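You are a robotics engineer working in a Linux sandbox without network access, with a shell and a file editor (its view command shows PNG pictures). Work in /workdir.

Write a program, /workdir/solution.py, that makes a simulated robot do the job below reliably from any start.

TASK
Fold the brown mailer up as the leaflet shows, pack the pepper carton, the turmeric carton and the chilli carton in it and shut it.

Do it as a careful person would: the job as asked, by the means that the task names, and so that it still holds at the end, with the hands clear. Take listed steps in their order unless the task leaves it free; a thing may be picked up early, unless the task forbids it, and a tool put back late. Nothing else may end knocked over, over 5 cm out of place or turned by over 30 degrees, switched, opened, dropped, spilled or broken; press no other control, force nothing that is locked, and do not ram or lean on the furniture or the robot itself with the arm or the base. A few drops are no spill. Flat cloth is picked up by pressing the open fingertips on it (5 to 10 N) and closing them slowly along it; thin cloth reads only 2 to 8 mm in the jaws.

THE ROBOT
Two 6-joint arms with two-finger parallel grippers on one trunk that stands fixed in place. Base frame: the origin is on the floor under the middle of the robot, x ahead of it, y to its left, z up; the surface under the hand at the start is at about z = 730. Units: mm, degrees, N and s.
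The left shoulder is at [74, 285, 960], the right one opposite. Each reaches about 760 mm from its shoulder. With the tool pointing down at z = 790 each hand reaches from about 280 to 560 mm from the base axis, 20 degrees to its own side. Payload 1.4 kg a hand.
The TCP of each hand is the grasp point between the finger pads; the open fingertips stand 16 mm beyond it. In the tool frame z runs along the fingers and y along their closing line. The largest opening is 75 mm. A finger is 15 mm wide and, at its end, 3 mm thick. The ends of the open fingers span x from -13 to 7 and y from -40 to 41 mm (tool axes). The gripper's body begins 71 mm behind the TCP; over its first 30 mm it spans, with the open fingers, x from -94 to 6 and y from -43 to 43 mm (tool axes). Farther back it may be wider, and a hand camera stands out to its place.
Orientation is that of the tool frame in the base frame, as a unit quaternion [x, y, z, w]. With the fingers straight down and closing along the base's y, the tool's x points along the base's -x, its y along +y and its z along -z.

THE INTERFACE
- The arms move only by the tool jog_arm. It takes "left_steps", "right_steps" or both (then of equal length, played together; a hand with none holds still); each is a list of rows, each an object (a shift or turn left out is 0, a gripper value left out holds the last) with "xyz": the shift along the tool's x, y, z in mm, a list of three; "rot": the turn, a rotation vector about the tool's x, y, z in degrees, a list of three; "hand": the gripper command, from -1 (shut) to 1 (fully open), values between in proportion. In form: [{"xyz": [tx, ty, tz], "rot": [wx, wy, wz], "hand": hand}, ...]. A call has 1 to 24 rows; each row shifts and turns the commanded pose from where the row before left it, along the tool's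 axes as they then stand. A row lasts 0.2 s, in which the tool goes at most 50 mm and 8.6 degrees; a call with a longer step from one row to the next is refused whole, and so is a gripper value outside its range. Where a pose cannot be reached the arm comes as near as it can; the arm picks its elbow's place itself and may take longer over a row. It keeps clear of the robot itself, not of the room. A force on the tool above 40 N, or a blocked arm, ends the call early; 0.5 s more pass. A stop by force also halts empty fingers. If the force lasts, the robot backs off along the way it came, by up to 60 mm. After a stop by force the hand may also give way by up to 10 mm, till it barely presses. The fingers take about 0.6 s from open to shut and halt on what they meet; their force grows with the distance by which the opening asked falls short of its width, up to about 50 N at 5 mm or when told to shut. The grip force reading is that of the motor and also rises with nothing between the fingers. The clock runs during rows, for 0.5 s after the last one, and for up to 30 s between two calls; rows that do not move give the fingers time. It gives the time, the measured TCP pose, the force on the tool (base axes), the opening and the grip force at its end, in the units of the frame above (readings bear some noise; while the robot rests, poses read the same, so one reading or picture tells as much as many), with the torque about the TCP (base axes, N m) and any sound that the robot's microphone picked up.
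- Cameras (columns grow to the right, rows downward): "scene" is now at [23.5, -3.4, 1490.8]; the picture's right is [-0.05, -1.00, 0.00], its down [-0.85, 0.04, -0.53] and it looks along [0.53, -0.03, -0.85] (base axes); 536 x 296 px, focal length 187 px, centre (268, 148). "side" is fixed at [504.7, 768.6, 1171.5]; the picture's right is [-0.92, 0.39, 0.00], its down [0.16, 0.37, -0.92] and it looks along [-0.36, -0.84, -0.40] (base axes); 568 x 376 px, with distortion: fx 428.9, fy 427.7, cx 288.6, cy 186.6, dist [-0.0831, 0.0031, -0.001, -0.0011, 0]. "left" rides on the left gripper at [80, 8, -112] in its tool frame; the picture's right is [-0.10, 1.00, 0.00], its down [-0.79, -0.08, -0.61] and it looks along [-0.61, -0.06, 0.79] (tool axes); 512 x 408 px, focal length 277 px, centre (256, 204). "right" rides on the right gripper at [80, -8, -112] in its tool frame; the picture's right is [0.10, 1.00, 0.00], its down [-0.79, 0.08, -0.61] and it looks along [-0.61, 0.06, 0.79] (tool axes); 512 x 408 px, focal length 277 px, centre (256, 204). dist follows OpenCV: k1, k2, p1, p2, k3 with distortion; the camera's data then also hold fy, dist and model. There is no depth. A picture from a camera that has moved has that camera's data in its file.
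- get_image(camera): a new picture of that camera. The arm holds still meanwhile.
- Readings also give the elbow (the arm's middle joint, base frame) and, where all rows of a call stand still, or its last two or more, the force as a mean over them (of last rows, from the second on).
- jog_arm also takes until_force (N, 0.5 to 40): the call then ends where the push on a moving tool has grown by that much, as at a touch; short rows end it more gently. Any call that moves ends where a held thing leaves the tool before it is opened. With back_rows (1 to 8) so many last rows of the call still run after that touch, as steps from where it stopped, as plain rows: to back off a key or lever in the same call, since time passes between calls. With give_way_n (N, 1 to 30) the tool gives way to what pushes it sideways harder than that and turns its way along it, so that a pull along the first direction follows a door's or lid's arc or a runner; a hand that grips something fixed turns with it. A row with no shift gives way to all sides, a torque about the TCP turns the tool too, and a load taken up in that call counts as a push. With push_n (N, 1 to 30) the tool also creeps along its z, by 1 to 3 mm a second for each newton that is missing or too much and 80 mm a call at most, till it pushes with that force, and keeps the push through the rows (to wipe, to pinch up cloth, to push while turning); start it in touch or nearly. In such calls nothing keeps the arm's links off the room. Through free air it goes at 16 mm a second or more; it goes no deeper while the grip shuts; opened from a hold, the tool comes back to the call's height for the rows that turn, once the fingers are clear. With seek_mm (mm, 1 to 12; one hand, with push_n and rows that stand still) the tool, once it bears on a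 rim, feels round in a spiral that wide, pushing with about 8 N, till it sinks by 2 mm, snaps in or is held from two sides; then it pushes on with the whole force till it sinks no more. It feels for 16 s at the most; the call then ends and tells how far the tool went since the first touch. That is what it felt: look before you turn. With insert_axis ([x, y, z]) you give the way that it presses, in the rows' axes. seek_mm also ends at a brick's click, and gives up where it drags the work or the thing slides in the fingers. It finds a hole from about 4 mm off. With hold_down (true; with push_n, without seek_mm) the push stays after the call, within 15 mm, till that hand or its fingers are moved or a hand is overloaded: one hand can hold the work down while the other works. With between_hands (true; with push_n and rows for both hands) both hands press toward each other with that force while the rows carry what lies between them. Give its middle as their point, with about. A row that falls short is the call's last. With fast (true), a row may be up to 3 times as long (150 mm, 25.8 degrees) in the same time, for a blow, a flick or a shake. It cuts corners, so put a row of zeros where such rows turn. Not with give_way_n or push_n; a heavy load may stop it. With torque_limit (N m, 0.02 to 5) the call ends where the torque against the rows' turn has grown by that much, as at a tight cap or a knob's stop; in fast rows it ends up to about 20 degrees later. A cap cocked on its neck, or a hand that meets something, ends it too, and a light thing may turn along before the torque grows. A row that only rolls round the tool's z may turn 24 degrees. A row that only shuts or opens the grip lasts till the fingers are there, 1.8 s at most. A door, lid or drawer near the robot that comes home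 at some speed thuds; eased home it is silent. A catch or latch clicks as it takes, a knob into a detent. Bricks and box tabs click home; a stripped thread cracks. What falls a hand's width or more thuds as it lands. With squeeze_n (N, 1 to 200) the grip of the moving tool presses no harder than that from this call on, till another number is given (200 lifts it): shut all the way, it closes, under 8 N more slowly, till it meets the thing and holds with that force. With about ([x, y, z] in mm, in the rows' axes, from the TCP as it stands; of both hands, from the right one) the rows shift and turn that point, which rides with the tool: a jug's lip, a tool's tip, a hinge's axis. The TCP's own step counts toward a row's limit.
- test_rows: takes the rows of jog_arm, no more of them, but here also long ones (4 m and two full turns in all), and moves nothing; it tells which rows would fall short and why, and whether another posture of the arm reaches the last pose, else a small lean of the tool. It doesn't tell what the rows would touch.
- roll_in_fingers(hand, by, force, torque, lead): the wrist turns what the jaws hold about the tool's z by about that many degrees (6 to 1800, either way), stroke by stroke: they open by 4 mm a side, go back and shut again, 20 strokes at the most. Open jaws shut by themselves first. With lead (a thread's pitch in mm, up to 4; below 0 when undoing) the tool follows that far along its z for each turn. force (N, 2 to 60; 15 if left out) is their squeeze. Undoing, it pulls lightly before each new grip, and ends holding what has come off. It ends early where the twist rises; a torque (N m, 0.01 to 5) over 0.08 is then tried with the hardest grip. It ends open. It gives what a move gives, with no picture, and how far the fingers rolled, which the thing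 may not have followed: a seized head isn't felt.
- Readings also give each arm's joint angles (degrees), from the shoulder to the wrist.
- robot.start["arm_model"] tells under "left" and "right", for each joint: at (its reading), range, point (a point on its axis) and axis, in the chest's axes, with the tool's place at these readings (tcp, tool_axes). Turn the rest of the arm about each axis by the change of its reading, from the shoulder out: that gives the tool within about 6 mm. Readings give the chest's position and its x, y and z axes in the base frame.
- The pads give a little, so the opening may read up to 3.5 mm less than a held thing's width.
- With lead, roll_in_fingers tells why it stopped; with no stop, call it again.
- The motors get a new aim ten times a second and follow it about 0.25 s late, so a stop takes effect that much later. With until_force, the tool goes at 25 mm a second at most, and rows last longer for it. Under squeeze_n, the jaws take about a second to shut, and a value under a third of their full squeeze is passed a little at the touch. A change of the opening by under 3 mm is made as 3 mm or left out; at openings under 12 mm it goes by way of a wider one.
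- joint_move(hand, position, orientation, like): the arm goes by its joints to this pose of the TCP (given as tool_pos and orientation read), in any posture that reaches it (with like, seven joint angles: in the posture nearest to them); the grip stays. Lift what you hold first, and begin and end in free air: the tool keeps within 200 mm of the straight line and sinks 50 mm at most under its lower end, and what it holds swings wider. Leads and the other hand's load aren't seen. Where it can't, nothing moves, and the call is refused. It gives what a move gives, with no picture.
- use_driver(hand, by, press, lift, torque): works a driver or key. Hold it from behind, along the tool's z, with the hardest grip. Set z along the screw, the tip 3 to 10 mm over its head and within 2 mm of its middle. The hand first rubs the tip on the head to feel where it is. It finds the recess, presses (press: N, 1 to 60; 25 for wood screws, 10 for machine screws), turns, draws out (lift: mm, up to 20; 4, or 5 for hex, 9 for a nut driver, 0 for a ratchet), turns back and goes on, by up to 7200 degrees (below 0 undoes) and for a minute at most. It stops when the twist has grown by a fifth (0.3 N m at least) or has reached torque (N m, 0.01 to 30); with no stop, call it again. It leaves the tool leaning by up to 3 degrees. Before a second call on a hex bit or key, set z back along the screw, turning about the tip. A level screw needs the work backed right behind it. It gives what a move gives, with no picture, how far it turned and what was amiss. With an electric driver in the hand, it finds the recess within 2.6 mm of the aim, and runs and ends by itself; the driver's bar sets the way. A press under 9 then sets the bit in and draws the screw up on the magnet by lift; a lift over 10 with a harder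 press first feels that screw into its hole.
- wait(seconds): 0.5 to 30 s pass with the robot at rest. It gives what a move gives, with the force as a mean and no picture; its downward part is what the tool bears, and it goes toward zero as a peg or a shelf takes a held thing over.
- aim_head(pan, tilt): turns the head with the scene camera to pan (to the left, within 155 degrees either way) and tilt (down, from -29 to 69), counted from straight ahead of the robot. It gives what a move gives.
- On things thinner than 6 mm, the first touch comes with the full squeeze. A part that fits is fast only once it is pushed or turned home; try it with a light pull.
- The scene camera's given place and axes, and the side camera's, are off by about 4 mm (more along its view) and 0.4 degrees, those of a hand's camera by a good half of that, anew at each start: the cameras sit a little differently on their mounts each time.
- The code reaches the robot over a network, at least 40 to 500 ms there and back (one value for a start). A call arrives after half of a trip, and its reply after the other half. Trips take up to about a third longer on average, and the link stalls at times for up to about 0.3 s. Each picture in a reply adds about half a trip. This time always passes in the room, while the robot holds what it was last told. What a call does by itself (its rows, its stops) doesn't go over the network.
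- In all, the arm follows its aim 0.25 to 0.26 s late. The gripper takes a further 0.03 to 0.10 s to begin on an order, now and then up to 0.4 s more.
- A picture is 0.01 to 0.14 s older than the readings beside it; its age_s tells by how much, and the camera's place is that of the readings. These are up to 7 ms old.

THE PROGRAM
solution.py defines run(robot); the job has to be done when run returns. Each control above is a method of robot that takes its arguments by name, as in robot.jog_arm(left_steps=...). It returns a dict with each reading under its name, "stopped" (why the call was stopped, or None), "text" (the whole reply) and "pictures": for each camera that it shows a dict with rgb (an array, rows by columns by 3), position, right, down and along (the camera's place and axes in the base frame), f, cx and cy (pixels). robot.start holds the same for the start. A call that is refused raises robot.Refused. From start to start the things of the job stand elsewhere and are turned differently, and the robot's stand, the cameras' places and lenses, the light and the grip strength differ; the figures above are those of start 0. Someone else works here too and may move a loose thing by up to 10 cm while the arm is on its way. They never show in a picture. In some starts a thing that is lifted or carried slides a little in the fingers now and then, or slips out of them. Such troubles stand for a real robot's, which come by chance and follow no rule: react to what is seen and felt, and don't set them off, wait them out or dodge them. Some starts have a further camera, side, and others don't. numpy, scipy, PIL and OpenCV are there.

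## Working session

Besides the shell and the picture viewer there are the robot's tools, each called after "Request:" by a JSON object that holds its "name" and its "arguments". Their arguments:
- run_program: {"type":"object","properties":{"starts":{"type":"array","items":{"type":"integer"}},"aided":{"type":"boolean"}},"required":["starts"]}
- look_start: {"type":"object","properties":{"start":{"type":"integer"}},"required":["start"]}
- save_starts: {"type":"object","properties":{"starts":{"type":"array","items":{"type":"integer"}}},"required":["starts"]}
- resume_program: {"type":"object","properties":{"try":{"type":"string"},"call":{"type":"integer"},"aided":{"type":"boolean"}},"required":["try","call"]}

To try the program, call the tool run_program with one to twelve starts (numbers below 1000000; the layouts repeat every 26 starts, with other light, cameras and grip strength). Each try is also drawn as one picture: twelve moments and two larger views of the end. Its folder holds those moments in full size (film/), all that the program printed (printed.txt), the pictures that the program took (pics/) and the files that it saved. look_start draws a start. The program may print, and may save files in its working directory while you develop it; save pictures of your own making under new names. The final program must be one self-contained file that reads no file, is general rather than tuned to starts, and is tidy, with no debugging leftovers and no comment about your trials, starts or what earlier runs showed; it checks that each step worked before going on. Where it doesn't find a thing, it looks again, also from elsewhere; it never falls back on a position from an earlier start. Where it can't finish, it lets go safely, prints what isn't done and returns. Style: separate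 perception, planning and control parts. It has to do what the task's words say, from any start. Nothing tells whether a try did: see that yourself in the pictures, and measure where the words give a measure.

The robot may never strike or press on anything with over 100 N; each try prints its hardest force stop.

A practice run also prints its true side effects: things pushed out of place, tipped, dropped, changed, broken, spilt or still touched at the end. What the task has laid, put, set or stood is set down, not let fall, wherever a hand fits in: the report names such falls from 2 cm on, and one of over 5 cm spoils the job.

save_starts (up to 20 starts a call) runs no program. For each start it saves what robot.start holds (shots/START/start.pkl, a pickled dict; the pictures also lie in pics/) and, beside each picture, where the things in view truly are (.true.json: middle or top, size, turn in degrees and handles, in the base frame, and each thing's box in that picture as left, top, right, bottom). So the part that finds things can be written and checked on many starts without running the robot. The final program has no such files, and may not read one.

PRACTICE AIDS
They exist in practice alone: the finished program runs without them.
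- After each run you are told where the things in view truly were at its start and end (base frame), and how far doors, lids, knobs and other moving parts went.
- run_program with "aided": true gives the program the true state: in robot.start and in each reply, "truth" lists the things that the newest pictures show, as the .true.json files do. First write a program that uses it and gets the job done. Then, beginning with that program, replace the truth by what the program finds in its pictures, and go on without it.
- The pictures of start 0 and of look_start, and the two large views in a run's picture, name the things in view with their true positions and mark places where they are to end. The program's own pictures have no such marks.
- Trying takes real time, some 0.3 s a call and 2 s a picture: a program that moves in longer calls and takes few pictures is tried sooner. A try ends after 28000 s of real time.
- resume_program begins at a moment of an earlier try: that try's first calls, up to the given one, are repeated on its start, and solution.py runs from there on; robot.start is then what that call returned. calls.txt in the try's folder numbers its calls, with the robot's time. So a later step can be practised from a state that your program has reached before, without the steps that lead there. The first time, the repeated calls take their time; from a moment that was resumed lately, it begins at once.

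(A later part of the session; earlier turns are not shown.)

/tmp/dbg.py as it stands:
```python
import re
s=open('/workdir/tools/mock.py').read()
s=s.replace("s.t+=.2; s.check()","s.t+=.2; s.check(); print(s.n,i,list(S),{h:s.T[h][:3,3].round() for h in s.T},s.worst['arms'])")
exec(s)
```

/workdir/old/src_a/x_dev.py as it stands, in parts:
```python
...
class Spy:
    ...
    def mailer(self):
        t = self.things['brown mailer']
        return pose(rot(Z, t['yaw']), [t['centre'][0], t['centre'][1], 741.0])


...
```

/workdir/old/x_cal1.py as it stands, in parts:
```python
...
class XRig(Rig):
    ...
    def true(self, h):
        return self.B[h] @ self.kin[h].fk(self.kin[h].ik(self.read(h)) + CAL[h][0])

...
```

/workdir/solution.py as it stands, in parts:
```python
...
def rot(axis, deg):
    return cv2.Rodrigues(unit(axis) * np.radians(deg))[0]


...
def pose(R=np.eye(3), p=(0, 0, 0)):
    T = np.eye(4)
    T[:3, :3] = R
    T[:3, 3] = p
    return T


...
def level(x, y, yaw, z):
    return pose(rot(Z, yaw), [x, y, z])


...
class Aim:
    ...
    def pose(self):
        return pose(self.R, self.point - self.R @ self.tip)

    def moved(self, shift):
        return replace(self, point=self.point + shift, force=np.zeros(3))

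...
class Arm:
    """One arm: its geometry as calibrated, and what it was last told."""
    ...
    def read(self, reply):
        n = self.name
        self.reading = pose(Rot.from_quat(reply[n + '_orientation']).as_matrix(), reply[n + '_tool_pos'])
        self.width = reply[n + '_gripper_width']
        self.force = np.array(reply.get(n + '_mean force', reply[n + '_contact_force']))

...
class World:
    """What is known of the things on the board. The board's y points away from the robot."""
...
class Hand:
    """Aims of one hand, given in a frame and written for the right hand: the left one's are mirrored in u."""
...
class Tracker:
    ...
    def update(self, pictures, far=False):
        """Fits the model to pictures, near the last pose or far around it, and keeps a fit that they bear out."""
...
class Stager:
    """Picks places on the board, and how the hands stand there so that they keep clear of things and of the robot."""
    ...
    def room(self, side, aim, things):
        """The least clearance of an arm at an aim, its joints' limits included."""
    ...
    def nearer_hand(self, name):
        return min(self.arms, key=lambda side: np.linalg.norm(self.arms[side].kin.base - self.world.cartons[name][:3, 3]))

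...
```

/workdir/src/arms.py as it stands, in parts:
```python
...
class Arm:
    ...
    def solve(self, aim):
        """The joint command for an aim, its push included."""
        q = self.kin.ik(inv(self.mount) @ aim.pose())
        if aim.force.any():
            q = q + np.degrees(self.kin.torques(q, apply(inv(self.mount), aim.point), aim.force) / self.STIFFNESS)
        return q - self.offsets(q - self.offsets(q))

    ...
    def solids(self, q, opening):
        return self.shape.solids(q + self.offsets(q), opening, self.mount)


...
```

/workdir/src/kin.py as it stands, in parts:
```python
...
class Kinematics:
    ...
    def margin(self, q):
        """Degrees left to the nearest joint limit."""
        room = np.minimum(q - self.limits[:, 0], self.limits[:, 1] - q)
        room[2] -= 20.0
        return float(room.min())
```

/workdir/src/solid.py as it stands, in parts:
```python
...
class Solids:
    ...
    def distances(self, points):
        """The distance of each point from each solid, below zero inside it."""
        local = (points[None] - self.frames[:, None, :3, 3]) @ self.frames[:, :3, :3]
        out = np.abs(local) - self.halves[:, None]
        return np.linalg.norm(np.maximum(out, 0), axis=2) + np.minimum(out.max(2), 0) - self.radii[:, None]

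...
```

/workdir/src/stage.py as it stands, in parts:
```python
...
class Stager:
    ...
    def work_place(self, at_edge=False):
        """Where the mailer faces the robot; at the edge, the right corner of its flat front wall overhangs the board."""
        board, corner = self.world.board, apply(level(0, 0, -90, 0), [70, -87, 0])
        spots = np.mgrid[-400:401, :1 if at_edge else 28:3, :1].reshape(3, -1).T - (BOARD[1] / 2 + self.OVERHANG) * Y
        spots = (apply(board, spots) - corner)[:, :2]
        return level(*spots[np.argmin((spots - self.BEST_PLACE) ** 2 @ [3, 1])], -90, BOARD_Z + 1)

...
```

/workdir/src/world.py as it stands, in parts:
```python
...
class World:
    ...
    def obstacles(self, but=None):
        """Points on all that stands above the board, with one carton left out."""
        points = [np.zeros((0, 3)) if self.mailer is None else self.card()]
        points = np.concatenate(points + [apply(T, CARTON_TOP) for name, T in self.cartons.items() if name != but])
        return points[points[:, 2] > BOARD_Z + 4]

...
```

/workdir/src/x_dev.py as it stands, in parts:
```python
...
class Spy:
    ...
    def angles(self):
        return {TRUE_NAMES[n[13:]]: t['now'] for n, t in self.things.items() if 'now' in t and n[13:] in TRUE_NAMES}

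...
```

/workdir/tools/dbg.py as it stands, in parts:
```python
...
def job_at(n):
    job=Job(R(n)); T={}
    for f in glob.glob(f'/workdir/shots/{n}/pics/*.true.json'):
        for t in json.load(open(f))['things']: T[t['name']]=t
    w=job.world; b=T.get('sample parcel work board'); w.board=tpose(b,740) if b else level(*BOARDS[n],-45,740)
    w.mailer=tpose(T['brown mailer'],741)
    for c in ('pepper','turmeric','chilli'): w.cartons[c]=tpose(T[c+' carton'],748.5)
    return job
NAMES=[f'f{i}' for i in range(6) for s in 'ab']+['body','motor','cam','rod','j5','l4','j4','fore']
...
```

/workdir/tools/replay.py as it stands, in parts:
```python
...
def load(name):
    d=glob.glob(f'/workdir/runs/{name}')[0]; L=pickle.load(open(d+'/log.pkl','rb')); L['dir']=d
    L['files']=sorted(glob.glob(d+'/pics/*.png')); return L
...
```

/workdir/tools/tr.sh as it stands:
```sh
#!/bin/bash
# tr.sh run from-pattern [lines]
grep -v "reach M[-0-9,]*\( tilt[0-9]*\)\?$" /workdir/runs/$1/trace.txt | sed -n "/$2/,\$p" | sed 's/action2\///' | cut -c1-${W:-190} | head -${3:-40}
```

```bash
cd /workdir; W=200 tools/tr.sh 038_start7 "#182 " 100
```

```text
#182 390s look33 rl 0.84 4.8s dM[ 3.4  2.2 -0.7] topL=87:-7~6 innerL=92:+16~6 outerL=90:-0 front?=89:-0 innerR=90:-39~5 topR=89:+44~5 wingR=60:-41
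#182 390s == packing the pepper carton
#185 401s cartons pepper ~1 at[321. 311.] d[ 2.1 -2.7 -1.5]
#187 406s pack/take_carton M373,-20,-88 |l [331 -48   5] F[-1 -0  1] w38
#188 408s pack M373,-20,-88 |l [331 -47  76] F[-0  1 -3] w38
#190 413s pack M373,-20,-88 |l [42  2  8] F[2 0 2] w38
#191 414s pack M374,-20,-88 |l [42  2  7] F[-1  0  0] w45
#192 416s withdraw/shift M374,-20,-88 |l [ 37 -34  64] F[-0  1 -1] w45
#196 421s look34 rl 0.82 2.7s dM[ 2.9  1.  -0.6] topL=87:-7~5 innerL=92:+14~5 innerR=90:-41~5 topR=89:+45~4 bearR=89:-12 wingR=60:-40
#196 421s cartons pepper ~1 at[377.  23.] d[ 5.1 -5.2 -0.5] BOX[-42.9   4.5   0.  750. ] chilli ~2 at[ 633. -187.] d[ 0.7 -5.4 -2.5]
#196 421s == packing the turmeric carton
#199 432s cartons turmeric ~1 at[ 538. -317.] d[-0.3 -7.7 -0.5]
#201 437s pack/take_carton M374,-20,-88 |r [309 153   6] F[-1 -2  2] w36
#202 438s pack M374,-20,-88 |r [309 153  74] F[-0 -1 -2] w36
#204 446s pack M374,-19,-88 |r [2 4 6] F[ 2 -1  1] w36
#205 447s pack M374,-19,-88 |r [2 4 7] F[ 2 -1  1] w45
#206 449s withdraw/shift M374,-19,-88 |r [  2 -33  65] F[-3  3 -2] w45
#210 452s look35 rl 0.81 2.6s dM[2.3 1.3 0. ] topL=87:-6~5 innerL=92:+13~5 innerR=90:-42~4 topR=89:+47~4 wingR=60:-40
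#210 452s cartons pepper ~1 at[377.  26.] d[ 5.5 -6.1 -1.2] BOX[-44.9   4.6   0.  750. ] turmeric ~1 at[382. -24.] d[4.7 1.3 1. ] BOX[  5.3   7.8   0.  750. ] chilli ~2 at[ 633. -187.] d[ 0.5 -5.3 -2.
#210 452s == packing the chilli carton
#213 464s cartons chilli ~1 at[ 633. -187.] d[ 3.4 -8.5 -1. ]
#215 468s pack/take_carton M374,-19,-88 |r [185 253   7] F[ 0 -4  1] w38
#216 470s pack M374,-19,-88 |r [186 252  74] F[ 0  2 -2] w38
#218 477s pack M376,-13,-86 |r [47  7 10] F[-2  1  3] w38
#219 479s pack M374,-16,-84 |r [46  5 10] F[-0  0  0] w45
#220 480s withdraw/shift M374,-16,-84 |r [ 37 -34  66] F[-2  3 -2] w45
#224 484s look36 rl 0.82 3.2s dM[ 3.6  1.1 -1. ] topL=87:-6~5 innerL=92:+13~5 innerR=90:-43~4 topR=89:+48~4 bearR=89:-14 wingR=60:-39
#224 484s cartons pepper ~1 at[376.  30.] d[5.5 4.1 7.2] BOX[-45.5   6.8  -2.  750. ] turmeric ~1 at[385.  -9.] d[ 5.  -1.2  1.5] BOX[ -5.8  11.7  -3.  750. ] chilli ~1 at[383. -63.] d[ 4.  -7.2 -3. ]
#224 484s == shutting the lid
#226 498s shut_lid/take_lid M374,-16,-85 tilt1 lid=11 |l [59 73 76] F[1 3 1] w1
#227 500s take_lid/tilt_lid M368,-21,-90 tilt1 lid=26 |l [59 63 77] F[1 3 2] w1
#231 504s look37 rr 0.78 3.0s dM[ 3.5  2.4 -0.4] topL=87:-5~4 innerL=92:+6~4 innerR?=90:-112~4 topR=89:+31~3 lid=26:+1 wingR=60:-38
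#233 513s shut_lid/fold_wing M368,-21,-90 tilt1 wingR=91 |r [79 35 90] F[ 2  2 -1] w57
#234 516s shut_lid/fold_wing M369,-21,-90 tilt2 lid=29 wingR=172 |r [59 37 79] F[-0 -2  5] w4
#235 519s shut_lid/release_lid M371,-18,-92 innerR=90 lid=26 |l [130  45  98] F[-0 -1  0] w56
#239 527s look38 ll 0.85 3.3s dM[ 3.1  2.5 -0.1] topL=87:-32~4 innerL?=92:+9~4 innerR=90:-97~3 topR=89:+31~3 bearR=89:-16 wingR=172:-0
#241 536s shut_lid/fold_wing M372,-18,-92 wingL=88 |l [79 33 88] F[ 2  2 -1] w57
#242 539s shut_lid/fold_wing M375,-19,-92 wingL=172 |l [58 36 79] F[-0 -1  5] w4
#243 542s shut_lid/release_lid M374,-18,-92 wingL=93 |l [129  45 100] F[-1 -2  0] w56
#244 543s shut_lid/tilt_lid M376,-18,-92 tilt1 lid=50 |r [59 51 77] F[0 1 3] w4
#248 549s look39 ll 0.83 4.5s dM[ 4.3  2.2 -0.8] topL=87:-33~4 innerL?=92:+8~4 wingL=93:-1 innerR=90:-95~3 topR=89:+32~3 lid=50:-0 bearR=89:-16
#250 559s shut_lid M375,-19,-92 tilt1 lid=53 tuck=116 |l [ 15   7 103] F[ 1 -3  4] w44
#251 561s shut_lid M378,-19,-92 tilt1 tuck=111 |l [ 13  -1 102] F[-2  4  2] w36
#252 564s shut_lid/release_lid M377,-21,-94 wingR=103 |r [132  26  86] F[-1 -0 -3] w56
#253 566s shut_lid M381,-23,-94 lid=92 tuck=107 |l [ 12 -16  51] F[ 2 -2  5] w36
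#254 569s shut_lid M382,-24,-94 innerR=92 topR=87 tuck=78 |l [ 12 -32  62] F[ 5 -3 27] w50
#255 571s withdraw/shift M367,-3,-93 topL=85 innerL=94 innerR=94 lid=62 tuck=66 |l [ 38  13 101] F[-0 -1 -2] w50
#256 575s go_to_view/reach M362,60,-93 fearR=89 lid=53 tuck=63
#258 575s look40 rl 0.38 REJECTED 3.2s
#258 575s look41 rl 0.85 FAR 11.8s dM[ 2.7  2.5 -0.6] topL=85:-29~4 innerL=94:-50~4 innerR?=94:-123~3 topR=86:+40~3 lid=53:+1 wingR=103:-4 tuck=63:-0
#258 575s == shutting the lid
#260 600s shut_lid/take_lid M364,42,-96 back=69 |l [59 50 73] F[ 0 -0  1] w0
#261 602s take_lid/tilt_lid M359,-11,-111 topR=85 lid=52 |l [59 65 78] F[ 1 -2  1] w0
#265 606s look42 rr 0.41 REJECTED 3.7s
#265 606s look43 rr 0.83 FAR 12.8s dM[ 2.4  4.2 -1.2] topL=85:-29~4 innerL=94:+26~4 innerR?=94:-106~3 topR?=85:+42 lid=52:-1
#266 625s TROUBLE the right hand does not reach [ 372. -132.  834.]
#267 627s withdraw/shift M359,-12,-111 |r [175  55 125] F[-1  1 -2] w50
#268 629s withdraw/shift M342,-22,-108 |l [118  31  92] F[ 1  4 -2] w45
#269 631s clear_hands/shift M342,-22,-108 |r [196  63 197] F[-2 -2 -2] w50
#270 633s clear_hands/shift M342,-22,-108 |l [147  18 197] F[3 3 0] w45
#273 636s look44 rl 0.84 3.6s dM[ 3.4  2.5 -1. ] topL=85:-29~4 innerL?=94:+40~4 front?=90:+1 innerR=94:-108~3 topR=85:+43 bearR=90:-16 wingR=103:-1
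#276 642s look45 rl 0.84 2.1s dM[ 2.4  2.4 -1.1] topL=85:-26~4 innerL?=94:-47~4 innerR=94:-79 topR=85:+44 bearR=90:-17
#276 642s == shutting the lid
#278 654s shut_lid/take_lid M342,-39,-107 tilt2 wingL=172 lid=55 |l [58 51 75] F[1 0 2] w1
#279 656s take_lid/tilt_lid M364,-40,-87 tilt12 lid=38 |l [58 61 76] F[-1 -1 -1] w1
#283 661s look46 rr 0.62 2.7s dM[ 1.2 12.7 -2.8] topL=85:-29~4 innerL=94:-0~4 wingL=172:-79 topR=85:+45 lid=37:-8
#285 669s shut_lid/fold_wing M365,-40,-87 tilt11 |r [79 30 88] F[-1  2 -2] w57
#286 672s shut_lid/fold_wing M364,-34,-90 tilt17 lid=45 wingR=172 |r [57 31 78] F[-1  1  4] w4
#287 675s shut_lid/release_lid M367,-36,-91 tilt20 wingL=103 lid=49 |l [130  39  97] F[-1 -0 -1] w56
#291 681s look47 ll 0.53 REJECTED 1.8s
#291 681s look48 ll 0.53 FAR REJECTED 7.5s
#293 694s look49 lll 0.50 REJECTED 3.4s
#293 694s look50 lll 0.50 FAR REJECTED 14.7s
#295 714s look51 lll 0.47 REJECTED 2.9s
#295 714s look52 lll 0.49 FAR REJECTED 12.6s
#295 714s TROUBLE the mailer is not where it was
#296 732s withdraw/shift M368,-35,-93 tilt21 |l [81 10 75] F[-1  1 -1] w75
#297 734s withdraw/shift M385,-37,-80 lid=47 wingR=104 |r [108  58  92] F[-1 -2 -0] w45
#298 736s clear_hands/shift M385,-37,-80 |r [139  58 196] F[ 1  2 -1] w45
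#299 738s clear_hands/shift M385,-37,-80 |l [117  10 198] F[-2 -4 -2] w75
#302 741s look53 rl 0.63 3.2s dM[ 3.2  0.3 -1.1] topL=84:-27~4 innerL=95:-8~4 front=90:+4 wingL=103:-10 innerR=94:-80 topR=85:+45 lid=47:-18 bearR=90:-16 wingR=104:-31
#305 747s look54 rl 0.69 1.3s dM[ 3.1  0.5 -0.8] topL=84:-27~3 innerL=95:-5~3 wingL=103:-9 innerR=94:-79 topR=85:+44 lid=47:-18 wingR=104:-32
```

View /workdir/runs/038_start7/film.png

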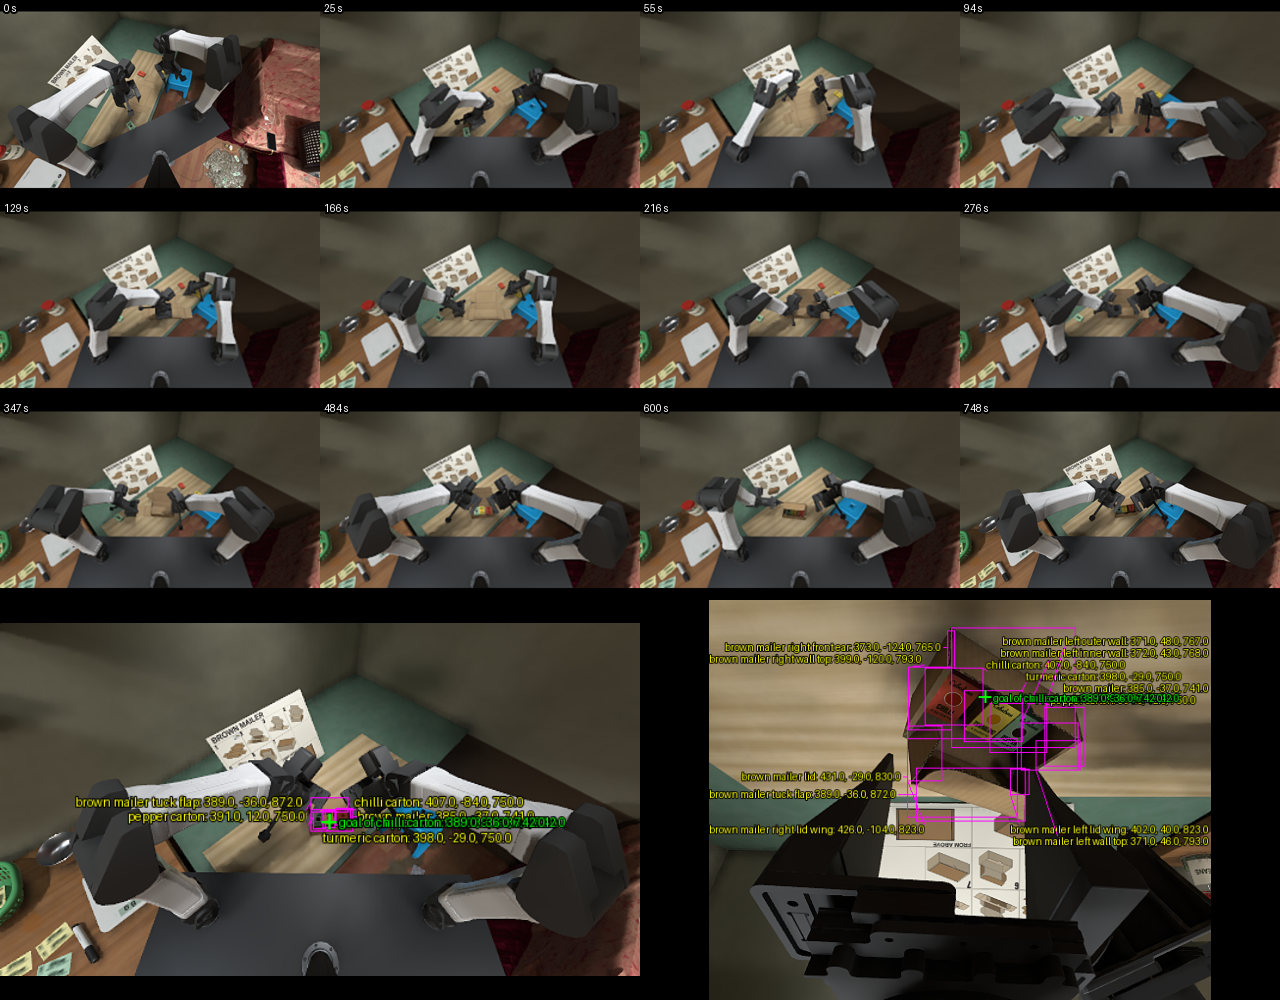

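```bash
cd /workdir && W=170 tools/tr.sh 038_start14 "#322 " 32 | grep -v " look"; ls runs/038_start7/pics | tr '\n' ' ' | sed 's/[0-9]*_[a-z]*.json//g' | tail -c 600; grep -n "def close\|def lid\|def shut" -A3 old/x_ops.py | head -20
```

```text
#322 605s cartons turmeric ~25 at[390. -88.] d[  6.1 -58.3  -0.2] BOX[ 58.8   7.1   0.  750. ] chilli ~1 at[379. -62.] d[12.7  3.3  1.2] BOX[ 33.2  -4.8   0.  767. ]
#322 605s == shutting the lid
#324 615s shut_lid/take_lid M382,-28,-92 lid=11 |l [60 70 74] F[ 1  4 -0] w1
#325 616s take_lid/tilt_lid M369,-24,-89 lid=27 |l [59 62 75] F[ 0  3 -0] w1
#331 627s shut_lid/fold_wing M368,-23,-89 wingR=100 |r [73 31 85] F[-1  1 -1] w57
#332 630s shut_lid/fold_wing M368,-23,-90 wingR=172 |r [52 34 76] F[ 0 -0  5] w4
#333 632s shut_lid/release_lid M367,-20,-91 |l [131  41 100] F[-1 -1 -1] w56
#339 645s shut_lid/fold_wing M367,-20,-91 wingL=89 |l [80 30 88] F[ 2  2 -1] w56
#340 648s shut_lid/fold_wing M369,-21,-91 wingL=172 |l [57 34 80] F[0 1 5] w4
#341 651s shut_lid/release_lid M368,-20,-91 wingL=92 |l [131  40  98] F[-1 -1 -1] w56
#342 652s shut_lid/tilt_lid M371,-19,-92 tilt2 lid=50 |r [51 48 74] F[ 1 -0  4] w4
#348 664s shut_lid M373,-21,-92 tilt2 lid=54 tuck=107 |l [ 15   6 105] F[ 1 -4  3] w44
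#349 665s shut_lid M374,-21,-93 tilt2 |l [ 14  -0 104] F[-2  4  1] w36
#350 668s shut_lid/release_lid M375,-25,-95 tuck=104 wingR=103 |r [124  23  80] F[-1  0 -3] w56
#351 670s shut_lid M378,-27,-95 lid=92 tuck=100 |l [ 10 -17  52] F[ 0 -1  5] w36
#352 673s shut_lid M378,-27,-95 tuck=77 topR=89 |l [ 11 -30  61] F[ 4 -2 26] w50
#353 674s withdraw/shift M361,-8,-91 lid=64 tuck=63 innerR=92 |l [ 38   9 101] F[-2  0 -2] w50
#354 679s go_to_view/reach M358,49,-92 lid=53 tuck=58
#356 679s == shutting the lid
#358 696s shut_lid/take_lid M363,37,-90 tilt1 wingL=172 back=68 lid=55 |l [61 49 75] F[-0 -1  1] w2
#359 698s take_lid/tilt_lid M370,-38,-86 tilt8 lid=34 |l [59 61 78] F[ 1 -2  1] w2
#365 708s shut_lid/fold_wing M369,-39,-86 tilt8 wingR=108 |r [72 28 81] F[ 1  1 -1] w57
#366 711s shut_lid/fold_wing M367,-36,-88 tilt13 innerL=92 lid=42 wingR=172 |r [51 31 74] F[-1  1  5] w5
#367 714s shut_lid/release_lid M365,-39,-87 tilt17 wingL=103 lid=48 |l [132  37  96] F[-1  1 -2] w56
t.png  179_right.png  181_right.png  195_right.png  196_left.png  201_left.png  203_left.png  216_right.png  217_left.png  220_left.png  231_right.png  232_left.png  235_right.png  246_right.png  247_left.png  251_right.png  262_right.png  263_left.png  268_right.png  270_right.png  277_left.png  279_left.png  287_left.png  289_left.png  299_right.png  300_left.png  306_right.png  308_right.png  316_right.png  317_left.png  319_right.png  320_left.png  325_right.png  327_right.png  334_left.png  336_left.png  338_left.png  341_left.png  347_right.png  348_left.png  350_right.png  351_left.png 299:    def lid_frame(self, back, slope):
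300-        """The frame of the lid's crease: u along it, z along the lid and v out of its outer face."""
301-        back = np.radians(back)
302-        return self.world.mailer @ pose(rot(X, slope - 90), [0, 46 + 52 * np.cos(back), 52 * np.sin(back)])
--
304:    def lid_grip(self, side, back, slope):
305-        return Hand(self.lid_frame(back, slope), side, lean=(70, 0), camera=0)(59, 0, 29)
306-
307-    def take_lid(self, side):
--
370:    def close_lid(self, side):
371-        self.release_lid(side, 88, 94)
372-        self.shot('side')
373-        first = self.corner(side, 94, -35, 44, 0, back=88).aim
```

```bash
cd /workdir && W=200 tools/tr.sh 038_start1 "#168 " 44 | sed 's/ topL=.*//; s/ topR=.*~.*//' ; echo; W=200 tools/tr.sh 038_start14 "#169 " 90 | sed 's/\(look.*\]\) [a-z].*/\1/' | grep -v "withdraw/shift\|clear_hands"
```

```text
#168 364s look32 rl 0.84 4.7s dM[ 2.  -1.  -0.4] front?=90:-0 innerL=92:+6~6
#168 364s == packing the pepper carton
#171 374s cartons pepper ~1 at[256. 248.] d[-6.  -2.7  0.8]
#173 380s take_carton/pull_carton M385,7,-89 |l [ 241 -129   16] F[-0 -1  5] w0
#174 382s take_carton/pull_carton M385,7,-89 |l [234  -0  15] F[ 0 -4  2] w0
#175 384s take_carton/pull_carton M385,7,-89 |l [235 -16  69] F[ 0  1 -1] w60
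#176 384s cartons
#178 386s cartons pepper ~1 at[290. 247.] d[-2.  -3.2  0.2]
#181 391s cartons pepper ~1 at[290. 247.] d[-2.9 -4.4  0.2]
#183 396s take_carton/pull_carton M385,7,-89 |l [238 -94  16] F[-1  3  8] w0
#184 398s take_carton/pull_carton M385,7,-89 |l [236 -25  16] F[-1 -5  5] w0
#185 400s take_carton/pull_carton M385,7,-89 |l [235 -20  70] F[ 0 -0 -2] w60
#186 400s cartons pepper ~1 at[345. 246.] d[-3.7 -1.8  0.5]
#189 404s cartons pepper ~1 at[345. 246.] d[-2.5 -2.   1.2]
#191 409s pack/take_carton M385,7,-89 |l [242 -41   6] F[0 0 0] w38
#192 410s pack M385,7,-89 |l [242 -42  77] F[-1  1 -3] w38
#194 416s pack M385,7,-89 |l [41  2  9] F[-0 -0  4] w38
#195 417s pack M385,7,-89 |l [40  3  8] F[ 2 -2  1] w45
#196 419s withdraw/shift M385,7,-89 |l [ 34 -24  71] F[ 0 -0 -2] w45
#199 423s look33 rl 0.81 3.0s dM[ 1.9 -1.  -0.4] innerL=92:-20~5
#199 423s cartons pepper ~1 at[390.  49.] d[ 1.5 -3.5  1. ] BOX[-41.9   5.7  -2.  750. ] turmeric ~15 at[ 579. -252.] d[ 0.4 -1.7  1.5] chilli ~2 at[ 677. -146.] d[ 1.4 -1.9 -2. ]
#199 423s == packing the turmeric carton
#202 433s cartons turmeric ~1 at[ 579. -252.] d[-0.5 -3.2  0.8]
#204 438s pack/take_carton M385,7,-89 |r [266 192   8] F[0 1 2] w38
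#205 440s pack M385,7,-89 |r [266 192  77] F[ 0 -2 -1] w38
#206 445s pack/reach M367,103,-81 wingR=62
#207 448s pack M371,130,-81 wingR=54 |r [3 3 8] F[ 2 -1  1] w38
#208 449s pack M372,136,-82 |r [4 4 8] F[ 1 -1  1] w45
#209 451s withdraw/shift M372,136,-82 |r [  2 -33  65] F[-2  2 -0] w45
#213 454s look34 rl 0.29 REJECTED 2.8s
#213 454s look35 rl 0.75 FAR 12.1s dM[ 0.7 -0.5  0.1] innerL=92:-108~5
#213 454s cartons pepper ~2 at[372. 173.] d[ 1.8  5.4 -2. ] BOX[-36.6   5.1   0.  750. ] turmeric ~1 at[395.   2.] d[-1.2 -0.9  0.5] chilli ~2 at[ 677. -146.] d[ 0.3 -1.9 -1.2]
#213 454s == packing the turmeric carton
#215 479s TROUBLE no free way (28 mm short)
#216 484s withdraw/shift M372,136,-82 |l [-79  -3  87] F[-0  1 -0] w75
#217 485s clear_hands/shift M372,136,-82 |r [206 -58 198] F[-1 -0 -1] w75
#218 487s clear_hands/shift M372,136,-82 |l [-46   6 199] F[ 0 -2 -2] w75
#221 491s look36 rl 0.83 2.5s dM[ 1.2 -0.9  0.1] innerL=92:-72~5
#224 496s look37 rl 0.80 2.7s dM[ 0.6 -1.8  0.3] innerL=92:-71~4
#224 496s == packing the turmeric carton
#226 508s TROUBLE no free way (27 mm short)
#227 515s withdraw/shift M372,136,-82 |l [52  6 88] F[-1 -1 -1] w75
#228 516s clear_hands/shift M372,136,-82 |r [206 -59 198] F[-1 -1 -1] w75
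#229 518s clear_hands/shift M372,136,-82 |l [ 85  11 199] F[-1 -2 -3] w75

#169 328s look33 rl 0.85 4.5s dM[ 9.1 -1.5 -0.2]
#169 328s == packing the pepper carton
#172 338s cartons pepper ~1 at[230. 196.] d[-0.6 -4.6 -1.2]
#174 343s take_carton/pull_carton M370,-22,-89 |l [ 220 -132   12] F[ 1 -2  1] w0
#175 345s take_carton/pull_carton M370,-22,-89 |l [217  17  14] F[ 0 -3  0] w0
#176 346s take_carton/pull_carton M370,-22,-89 |l [220   3  70] F[-2  3 -1] w60
#177 346s cartons
#179 348s cartons
#180 350s TROUBLE left hand out of reach, approached as far as the arm can
#186 355s look34 rl 0.90 3.1s dM[ 9.4 -1.9 -0.4]
#189 360s look35 rl 0.86 3.7s dM[ 9.3 -2.4 -0.4]
#189 360s == packing the pepper carton
#192 369s cartons pepper ~13 at[241. 266.] d[-1.1 -3.6  7.8]
#193 372s TROUBLE left hand out of reach, approached as far as the arm can
#199 378s look36 rl 0.88 3.8s dM[ 9.2 -2.1 -0.4]
#202 383s look37 rl 0.85 2.3s dM[ 9.2 -2.4 -0.3]
#202 383s == packing the pepper carton
#205 391s cartons pepper ~1 at[241. 266.] d[-1.1 -7.9 -0.5]
#207 396s take_carton/pull_carton M370,-22,-89 |l [ 289 -125   16] F[-0 -1  5] w0
#208 398s take_carton/pull_carton M370,-22,-89 |l [289  18  15] F[ 0 -3  0] w0
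#209 400s take_carton/pull_carton M370,-22,-89 |l [290   2  69] F[ 0  1 -1] w60
#210 400s cartons
#212 402s cartons pepper ~1 at[270. 268.] d[ 0.6 -9.2 -0.5]
#215 407s cartons pepper ~1 at[270. 268.] d[-1.8 -8.9 -1.2]
#217 412s take_carton/pull_carton M370,-22,-89 |l [289 -95  16] F[ 1 -0  5] w0
#218 414s take_carton/pull_carton M370,-22,-89 |l [288  -0  16] F[-0 -4  5] w0
#219 415s take_carton/pull_carton M370,-22,-89 |l [289  -1  70] F[-0  0 -2] w60
#220 415s cartons pepper ~1 at[335. 267.] d[-0.  -9.6  0. ]
#223 419s cartons pepper ~1 at[335. 267.] d[ 1.4 -9.4 -1.5]
#225 424s pack/take_carton M370,-22,-89 |l [285 -33   6] F[-0  0  1] w38
#226 425s pack M370,-22,-89 |l [285 -33  76] F[ 1 -0 -3] w38
#228 430s pack M370,-22,-89 |l [40 -0 11] F[-1  0  1] w38
#229 432s pack M370,-22,-89 |l [40 -1 10] F[0 0 1] w45
#234 438s look38 rl 0.84 3.2s dM[ 9.1 -2.2 -0.5]
#234 438s cartons pepper ~1 at[375.  18.] d[  7.4 -12.1  -2. ] BOX[-39.9   5.7   1.  750. ] turmeric ~2 at[ 706. -233.] d[ -2.6 -13.7  -0.8]
#234 438s == packing the turmeric carton
#237 450s cartons turmeric ~1 at[ 706. -233.] d[ -0.5 -16.5  -2.2]
#239 454s take_carton/pull_carton M370,-22,-89 |r [222 334  16] F[ 1 -4  5] w0
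#240 457s take_carton/pull_carton M370,-22,-89 |r [187 132  12] F[ 1 -5  1] w0
#241 459s take_carton/pull_carton M370,-22,-89 |r [186 144  70] F[-2  8 -0] w60
#242 459s cartons turmeric ~17 at[ 673. -227.] d[ -2.2 -12.5  -1. ]
#244 461s cartons turmeric ~1 at[ 673. -227.] d[ -0.4 -13.9  -1.8]
#247 464s cartons turmeric ~1 at[ 673. -227.] d[ -2.4 -13.5  -1. ]
#249 468s pack/take_carton M370,-22,-89 |r [213 297   7] F[ 1 -5  1] w38
#250 470s pack M370,-22,-89 |r [213 298  76] F[ 0 -4 -1] w38
#252 477s pack M370,-22,-89 |r [5 3 7] F[ 2 -2  0] w38
#253 479s pack M370,-18,-89 |r [4 3 8] F[ 2 -2  1] w45
#258 484s look39 rl 0.84 3.5s dM[ 8.4 -1.6 -1. ]
#258 484s cartons pepper ~1 at[376.  23.] d[  2.3 -11.7  -1. ] BOX[-40.9   6.7   0.  750. ] turmeric ~1 at[377. -27.] d[ 1.4 -6.3 -0.5] BOX[  9.1   6.8   1.  750. ]
#258 484s == packing the chilli carton
#261 494s cartons chilli ~1 at[ 591. -336.] d[ -4.7 -11.6   0.5]
#263 499s pack/take_carton M370,-18,-89 |r [325 214   5] F[1 4 1] w38
#264 500s pack M370,-18,-89 |r [325 215  75] F[-2 -3 -2] w38
#266 507s pack M371,-18,-88 tilt34 topR=90 innerR=89 |r [75  7 40] F[-2  1  5] w38
#266 507s TROUBLE stopped in row 9 (right hand): the force on the tool passed its limit at 44 N (the readings are from after the stop); the commanded pose is now the measured one
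#274 522s look40 rl 0.84 2.0s dM[ 8.4 -2.1 -0.6]
#277 526s look41 rl 0.83 2.3s dM[ 8.2 -2.9 -0.3]
#277 526s == packing the chilli carton
#278 526s cartons
#283 533s cartons chilli ~5 at[ 587. -331.] d[ -4.3 -12.5   4. ]
#286 542s cartons chilli ~1 at[ 587. -331.] d[ -5.3 -13.6  -0.5]
#288 546s pack/take_carton M374,-30,-91 |r [304 219   2] F[ 2 -0 10] w38
#289 547s pack M374,-30,-91 |r [302 211  60] F[ 0 -1 -2] w38
#291 553s pack M382,-30,-89 tilt31 |r [80  9 42] F[-1  0  5] w38
#291 553s TROUBLE stopped in row 8 (right hand): the force on the tool passed its limit at 52 N (the readings are from after the stop); the commanded pose is now the measured one
#299 569s look42 rl 0.82 0.9s dM[ 9.4 -1.8 -1. ]
#302 572s look43 rl 0.81 1.1s dM[ 9.3 -2.1 -1.2]
#302 572s == packing the chilli carton
#303 572s cartons
#308 578s cartons chilli ~5 at[ 581. -325.] d[ -4.3 -12.2  -2. ]
#311 586s cartons chilli ~1 at[ 581. -325.] d[ -5.2 -13.1  -0.5]
#313 590s pack/take_carton M386,-36,-93 |r [276 219   1] F[ 2 -3 14] w38
#314 592s pack M386,-36,-93 |r [274 207  57] F[ 0 -1 -2] w38
#316 599s pack M401,-26,-94 |r [24 13 18] F[ 3 -4 22] w38
```

```bash
cd /workdir && cat src/solid.py | sed -n 28,71p; cat tools/dbg.py | head -30; cat > /tmp/feas.py <<'Q'
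import sys,os,pickle,glob,json
sys.path.insert(0,'/workdir/tools'); import numpy as np
G={'__name__':'sol'}; exec(compile(open('/workdir/solution.py').read(),'solution.py','exec'),G); globals().update({k:v for k,v in G.items() if not k.startswith('__')})
seen=set()
for n in range(26):
    start=pickle.load(open(f'/workdir/shots/{n}/start.pkl','rb')); T={}
    for f in glob.glob(f'/workdir/shots/{n}/pics/*.true.json'):
        for t in json.load(open(f))['things']: T[t['name']]=t
    arms={s:Arm(s,start) for s in (1,-1)}; w=World(); st=Stager(arms,w); out=f'{n:2d}'
    for c in ('pepper','turmeric','chilli'):
        t=T.get(c+' carton')
        if not t: continue
        C=level(*t['centre'][:2],t['yaw'],748.5); w.cartons[c]=C; side=st.nearer_hand(c); out+=f" |{c[0]}{t['centre'][0]:.0f},{t['centre'][1]:.0f}"
        for q,tag in ((90,'L'),(0,'W')):
            ok=[]
            for lean in range(-40,50,8):
                r=max(min(st.room(side,Hand(C@pose(rot(Z,q+h)),side,(0,-lean),-90,opening=75)(0,0,-2).moved(z*Z),np.zeros((0,3))) for z in (0,30)) for h in (0,180))
                ok.append('#' if r>5 else '+' if r>1 else '.')
            out+=f' {tag}'+''.join(ok[:5])+':'+''.join(ok[5:])
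    print(out)
Q
python3 /tmp/feas.py
```

```text
    def placed(self, frames):
        other = copy(self)
        other.frames = frames
        return other

    def distances(self, points):
        """The distance of each point from each solid, below zero inside it."""
        local = (points[None] - self.frames[:, None, :3, 3]) @ self.frames[:, :3, :3]
        out = np.abs(local) - self.halves[:, None]
        return np.linalg.norm(np.maximum(out, 0), axis=2) + np.minimum(out.max(2), 0) - self.radii[:, None]

    def beads(self):
        """Points on the cores, with the radius around each."""
        frames = self.frames[self.owner]
        return np.einsum('nij,nj->ni', frames[:, :3, :3], self.grid) + frames[:, :3, 3], self.radii[self.owner]


class ArmShape:
    """The room that an arm takes up."""
    FINGER = [(16, 2, -9, 4), (2, -12, -16, 6), (-12, -24, -28, 11), (-24, -36, -44, 16), (-36, -51, -70, 23), (-51, -66, -80, 23)]

    def __init__(self, kin, side):
        self.kin = kin
        camera = np.array([80, -8 * side, -112])
        hand = [block((-94, 6), (-43, 43), (-101, -66), 4), capsule((-44, 0, -115), (-44, 0, -175), 30),
                block(*np.column_stack([camera - 13, camera + 13]), 5), capsule((-20, 0, -125), camera, 5)]
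        p, a = kin.points, kin.axes
        wrist = apply(kin.home, kin.wrist)
        out = unit(p[4] - wrist)
        fingers = [block((back, 7), (0, s * thick), (z0, z1)) for z0, z1, back, thick in self.FINGER for s in (-1, 1)]
        parts = [(5, kin.home @ T, half, radius) for T, half, radius in fingers + hand] + [
            (3, *capsule(wrist + 45 * out, wrist + 70 * out, 30)), (3, *capsule(p[3], wrist + 55 * out, 22)),
            (2, *capsule(p[3] - 15 * a[3], p[3] + 15 * a[3], 32)), (2, *capsule(p[2], p[3], 33))]
        self.links = [part[0] for part in parts]
        self.shut = Solids(*list(zip(*parts))[1:])
        self.spread = np.zeros_like(self.shut.frames)
        self.spread[:len(fingers), :3, 3] = np.outer([-0.5, 0.5] * len(self.FINGER), kin.home[:3, 1])

    def solids(self, q, opening, mount):
        links = mount @ np.array(self.kin.frames(q))
        return self.shut.placed(links[self.links] @ (self.shut.frames + opening * self.spread))


PLATFORM = Solids(*zip(block((-200, 162), (-430, 430), (793, 860))))
from lib import *
class R:
    def __init__(s,n): s.start=pickle.load(open(f'/workdir/shots/{n}/start.pkl','rb'))
BOARDS={1:(449,53),2:(520,-18),4:(520,-18),11:(484,-14),15:(414,18),19:(449,-18)}
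def job_at(n):
    job=Job(R(n)); T={}
    for f in glob.glob(f'/workdir/shots/{n}/pics/*.true.json'):
        for t in json.load(open(f))['things']: T[t['name']]=t
    w=job.world; b=T.get('sample parcel work board'); w.board=tpose(b,740) if b else level(*BOARDS[n],-45,740)
    w.mailer=tpose(T['brown mailer'],741)
    for c in ('pepper','turmeric','chilli'): w.cartons[c]=tpose(T[c+' carton'],748.5)
    return job
NAMES=[f'f{i}' for i in range(6) for s in 'ab']+['body','motor','cam','rod','j5','l4','j4','fore']
def report(job,side,aim,other=None):
    arm=job.arms[side]; q=arm.solve(aim); so=arm.solids(q,aim.opening); p,r=so.beads()
    d=(PLATFORM.distances(p)-r)[0]; h=job.world.headroom(p)-r; h[so.owner<6]=99
    s=f'{arm.name} {aim.point} q{q.round()} m{arm.kin.margin(q):.0f} plat {d.min():.0f}{NAMES[so.owner[d.argmin()]]} floor {h.min():.0f}{NAMES[so.owner[h.argmin()]]}'
    if other is not None:
        o=job.arms[-side]; D=o.solids(o.solve(other),other.opening).distances(p)-r; i,j=np.unravel_index(D.argmin(),D.shape); s+=f' arms {D.min():.0f} {NAMES[so.owner[j]]}-{NAMES[i]}'
    print(s)
 0 |p276,310 L#####:#...... W#####:####### |t217,-333 L#+...:....... W####+:....... |c354,-392 L#####:####### W.####:#####..
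 1 |p256,248 L#####:#...... W#####:#+..... |t552,-187 L.....:.###### W#####:####### |c677,-146 L.....:....... W.....:.....##
 2 |p385,172 L#####:####### W.####:####### |t704,-135 L.....:....... W.....:....... |c714,-325 L.....:.....## W.....:.......
 3 |p310,218 L#####:###.... W#####:####### |t591,-317 L#####:#+##### W.....:..##### |c670,-124 L.....:.....## W.....:.......
 4 |p397,173 L#####:####### W.+###:####### |t610,-318 L.....:..##### W#####:...#### |c689,-200 L.....:....... W.....:.....##
 5 |p313,301 L#####:###+... W#####:####### |t615,-208 L.....:......# W.....:...#### |c750,-226 L.....:......+ W.....:.......
 6 |p269,75 L#####:####### W.####:#+..... |t670,-270 L.....:.....## W.....:.....## |c755,-199 L.....:....... W.....:.......
 7 |p216,96 L.....:....... W####+:....... |t538,-317 L.....:####### W.....:####### |c593,-133 L.+...:......# W.....:...####
 8 |p339,243 L#####:####### W#####:#####.. |t742,-218 L.....:....... W.....:....... |c639,-236 L###..:.....## W.....:...####
 9 |p313,271 L#####:####### W#####:###+... |t637,-268 L.....:....... W.....:...#### |c715,-231 L.....:......# W.....:.......
10 |p184,120 L.....:....... W.....:....... |t544,-255 L#####:####### W.....:####### |c629,-329 L#+...:......# W.....:...####
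11 |p272,220 L#####:#...... W#####:###.... |t694,-294 L.....:.....## W.....:....... |c658,-108 L.....:....... W.....:....+##
12 |p269,255 L#####:####### W#####:#...... |t562,-238 L.....:.###### W.....:.###### |c467,-187 L#####:####### W....#:#######
13 |p216,7 L####+:.....+. W.....:....... |t617,-248 L.....:...#### W.....:...#### |c595,-140 L.....:....... W.....:...####
14 |p230,196 L#####:....... W#####:....... |t706,-233 L.....:....... W.....:.....## |c591,-336 L.....:..##### W###+.:..#####
15 |p209,223 L.....:....... W####+:....... |t601,-270 L.....:..##### W#####:#..#### |c641,-203 L.....:....### W.....:.......
16 |p242,271 L#####:....... W#####:#...... |t604,-281 L.....:..##### W.....:..##### |c632,-90 L#+...:......# W.....:....###
17 |p234,255 L####+:....... W#####:....... |t630,-144 L.....:....### W.....:.....## |c526,-233 L#####:####### W.....:#######
18 |p331,228 L+####:####... W#####:####### |t676,-260 L.....:.....## W+....:......# |c768,-223 L.....:....... W.....:.......
19 |p339,158 L#####:####### W#####:######+ |t580,-308 L#####:+###### W.....:.###### |c676,-245 L.....:.....+# W.....:.....##
20 |p248,286 L#####:....... W#####:#+++.++ |t707,-219 L.....:.....## W.....:....... |c738,-125 L.....:....... W.....:.......
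21 |p229,222 L#####:....... W#####:....... |t668,-263 L.....:....... W.....:....### |c479,-267 L#####:####### W....#:#######
22 |p330,288 L#####:####... W#####:####### |t609,-233 L.....:..##### W#####:...#### |c763,-155 L.....:....... W.....:.......
23 |p371,169 L.+###:######. W#####:####### |t725,-185 L.....:....... W.....:....... |c712,-289 L.....:......# W.....:.......
24 |p238,180 L#####:....... W#####:+....+. |t572,-260 L..###:######. W.....:.###### |c666,-293 L.....:....... W.....:....###
25 |p210,288 L####+:....... W##+..:....... |t602,-138 L.....:....... W.....:...#### |c713,-145 L.....:....... W.....:......#
```

```bash
cd /workdir/tools && cat > /tmp/t1.py <<'Q'
import sys; sys.path.insert(0,'/workdir/tools')
from dbg import *
for n,wing in ((7,62),(6,62),(1,25)):
    job=job_at(n); w=job.world; w.mailer=job.stager.work_place(); w.cartons={}
    w.angles.update(front=90,back=69,lid=11,wingR=wing,fearL=90,fearR=90,bearL=90,bearR=90,outerL=90,outerR=90,topL=87,topR=87,innerL=93,innerR=93)
    things=w.obstacles(); print('start',n,w.mailer[:2,3],'wing',wing, ' leans',list(range(-24,41,8)))
    for side in (1,-1):
        for u in (-50,-42,-8,8,42,50):
            row=[]
            for lean in range(-24,41,8):
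                aim=Hand(w.mailer,side,(lean,0),0,opening=61)(u*side,10,6.5)
                r=[]
                for z in (0,30,70):
                    a=aim.moved(z*Z); arm=job.arms[side]; q=arm.solve(a); so=arm.solids(q,61); d=so.distances(things)
                    r.append((d[6:].min(),NAMES[6+d[6:].min(1).argmin()],arm.kin.margin(q)))
                d,nm,_=min(r); m=min(x[2] for x in r)
                row.append(f'{d:3.0f}{nm[:3]:3s}{"!" if m<2 else " "}')
            print(' ','RL'[side<0],f'{u:4d}',' '.join(row))
Q
python3 /tmp/t1.py
```

```text
start 7 [372.7 -23.7] wing 62  leans [-24, -16, -8, 0, 8, 16, 24, 32, 40]
  R  -50  42f4 !   6f3 !  -5f3    -6f3    -2f3     4f4     3f4     1f4    -7cam 
  R  -42  33f4 !  -5f3 !  -6f3    -6f3     1f3     4f4     3f4     1f4    -0cam 
  R   -8  -7f4 !  -7f4    -4f4     3f4     4f4     4f4     2f4     1f4     1j5  
  R    8  -7f5 !  -3f5     1f4     3j5     1j5     3j5     3f4     1f4    -1j5  
  R   42  -3j5    -1f4    -4j5    -4j5    -2j5     0j5    -0bod   -7bod  -17bod 
  R   50  -5j5    -1f4    -4j5    -4j5    -3j5    -0j5    -5bod  -12bod  -16bod 
  L  -50 -15j5 !  -2j5    -1j5    -1j5     1j5     4f4     2f4    -3f4    -6f4  
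  L  -42 -12j5 !  -1f4    -0j5    -0j5     2j5     4f4     3f4     1f4    -7f4  
  L   -8  11bod! -15bod!  -7bod    4f4     4f4     4f4     3f4     1f4     1f4  
  L    8  34bod!  -8bod! -17bod!  -7bod    3bod    4f4     3f4     1f4     1f4  
  L   42  93f4 !  31f5 !  -6f4 ! -15bod  -15bod   -9bod   -0f4     1f4    -0cam 
  L   50 104f4 !  47f4 !  -7f5 ! -15bod! -16bod  -15bod   -5bod    1f4    -7cam 
start 6 [398.4  54.4] wing 62  leans [-24, -16, -8, 0, 8, 16, 24, 32, 40]
  R  -50 178f4 ! 139f3 !  93f4 !  49f4 !   9f3 !   4f4     3f4     1f4    -7cam 
  R  -42 167f4 ! 126f4 !  82f4 !  40f4 !   1f3 !   4f4     3f4     1f4    -0cam 
  R   -8 115f3 !  71f3 !  39f4 !   4f4 !   4f4     4f4     2f4     1f4     1f4  
  R    8  89f3 !  52f3 !  21f4 !   4f4 !   4f4     4f4     3f4     1f4     1f4  
  R   42  32f3 !  18f3 !  -0j5 !  -0j5     2j5     4f4    -0bod   -7bod  -17bod 
  R   50  25f3 !   4f3 !  -1j5    -1j5     1j5     4f4    -5bod  -12bod  -16bod 
  L  -50 -15j5    -7j5    -7j5    -8j5    -6j5    -4j5    -5j5    -3f4    -6f4  
  L  -42 -12j5    -1j5    -8j5    -8j5    -6j5    -4j5    -4j5    -4j5    -7f4  
  L   -8 -14bod! -15bod   -7bod   -2j5    -3j5    -1j5    -1j5    -3j5    -7j5  
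  L    8 -16bod! -16bod  -17bod   -7bod   -1j5     0j5     1j5    -1j5    -6j5  
  L   42  -7f5 ! -17bod! -13bod  -15bod  -15bod   -9bod   -0f4     1f4    -1j5  
  L   50  -6f4 ! -14bod! -14bod  -15bod  -16bod  -15bod   -6bod    1f4    -7cam 
start 1 [381.9   4.2] wing 25  leans [-24, -16, -8, 0, 8, 16, 24, 32, 40]
  R  -50  88f4 !  49f4 !  14f3 !  -6f3    -2f3     4f4     3f4     1f4    -7cam 
  R  -42  76f4 !  40f4 !  -1f3 !  -6f3     0f3     4f4     3f4     1f4    -0cam 
  R   -8  33f4 !  -5f4 !  -4f4     3f4     4f4     4f4     3f4     1f4     1f4  
  R    8  13f4 !  -3f5 !   1f4     4f4     2j5     4f4     3f4     1f4     1f4  
  R   42  -2j5 !  -1f4    -3j5    -2j5    -0j5     2j5     3f4     1f4    -7f4  
  R   50  -4j5 !  -1f4    -3j5    -3j5    -1j5     2j5     2f4    -3f4    -6f4  
  L  -50 -17j5 !  -0f4    -4j5    -4j5    -2j5     1j5     1j5    -3f4    -6f4  
  L  -42 -16j5 !  -1f4    -3j5    -3j5    -1j5     1j5     2j5     1f4    -7f4  
  L   -8  -1f4 !  -3f5 !   1f4     4j5     2j5     4f4     3f4     1f4     0j5  
  L    8  20f5 !  -7f4 !  -4f4     2f5     4f4     4f4     3f4     1f4     1f4  
  L   42  64f5 !  15f5 !  -6f3 !  -7f4    -2f5     1f4     3f4     1f4    -0cam 
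  L   50  76f4 !  24f5 !  -4f5 !  -7f4    -4f5    -3f5     1f4     1f4    -7cam 
```

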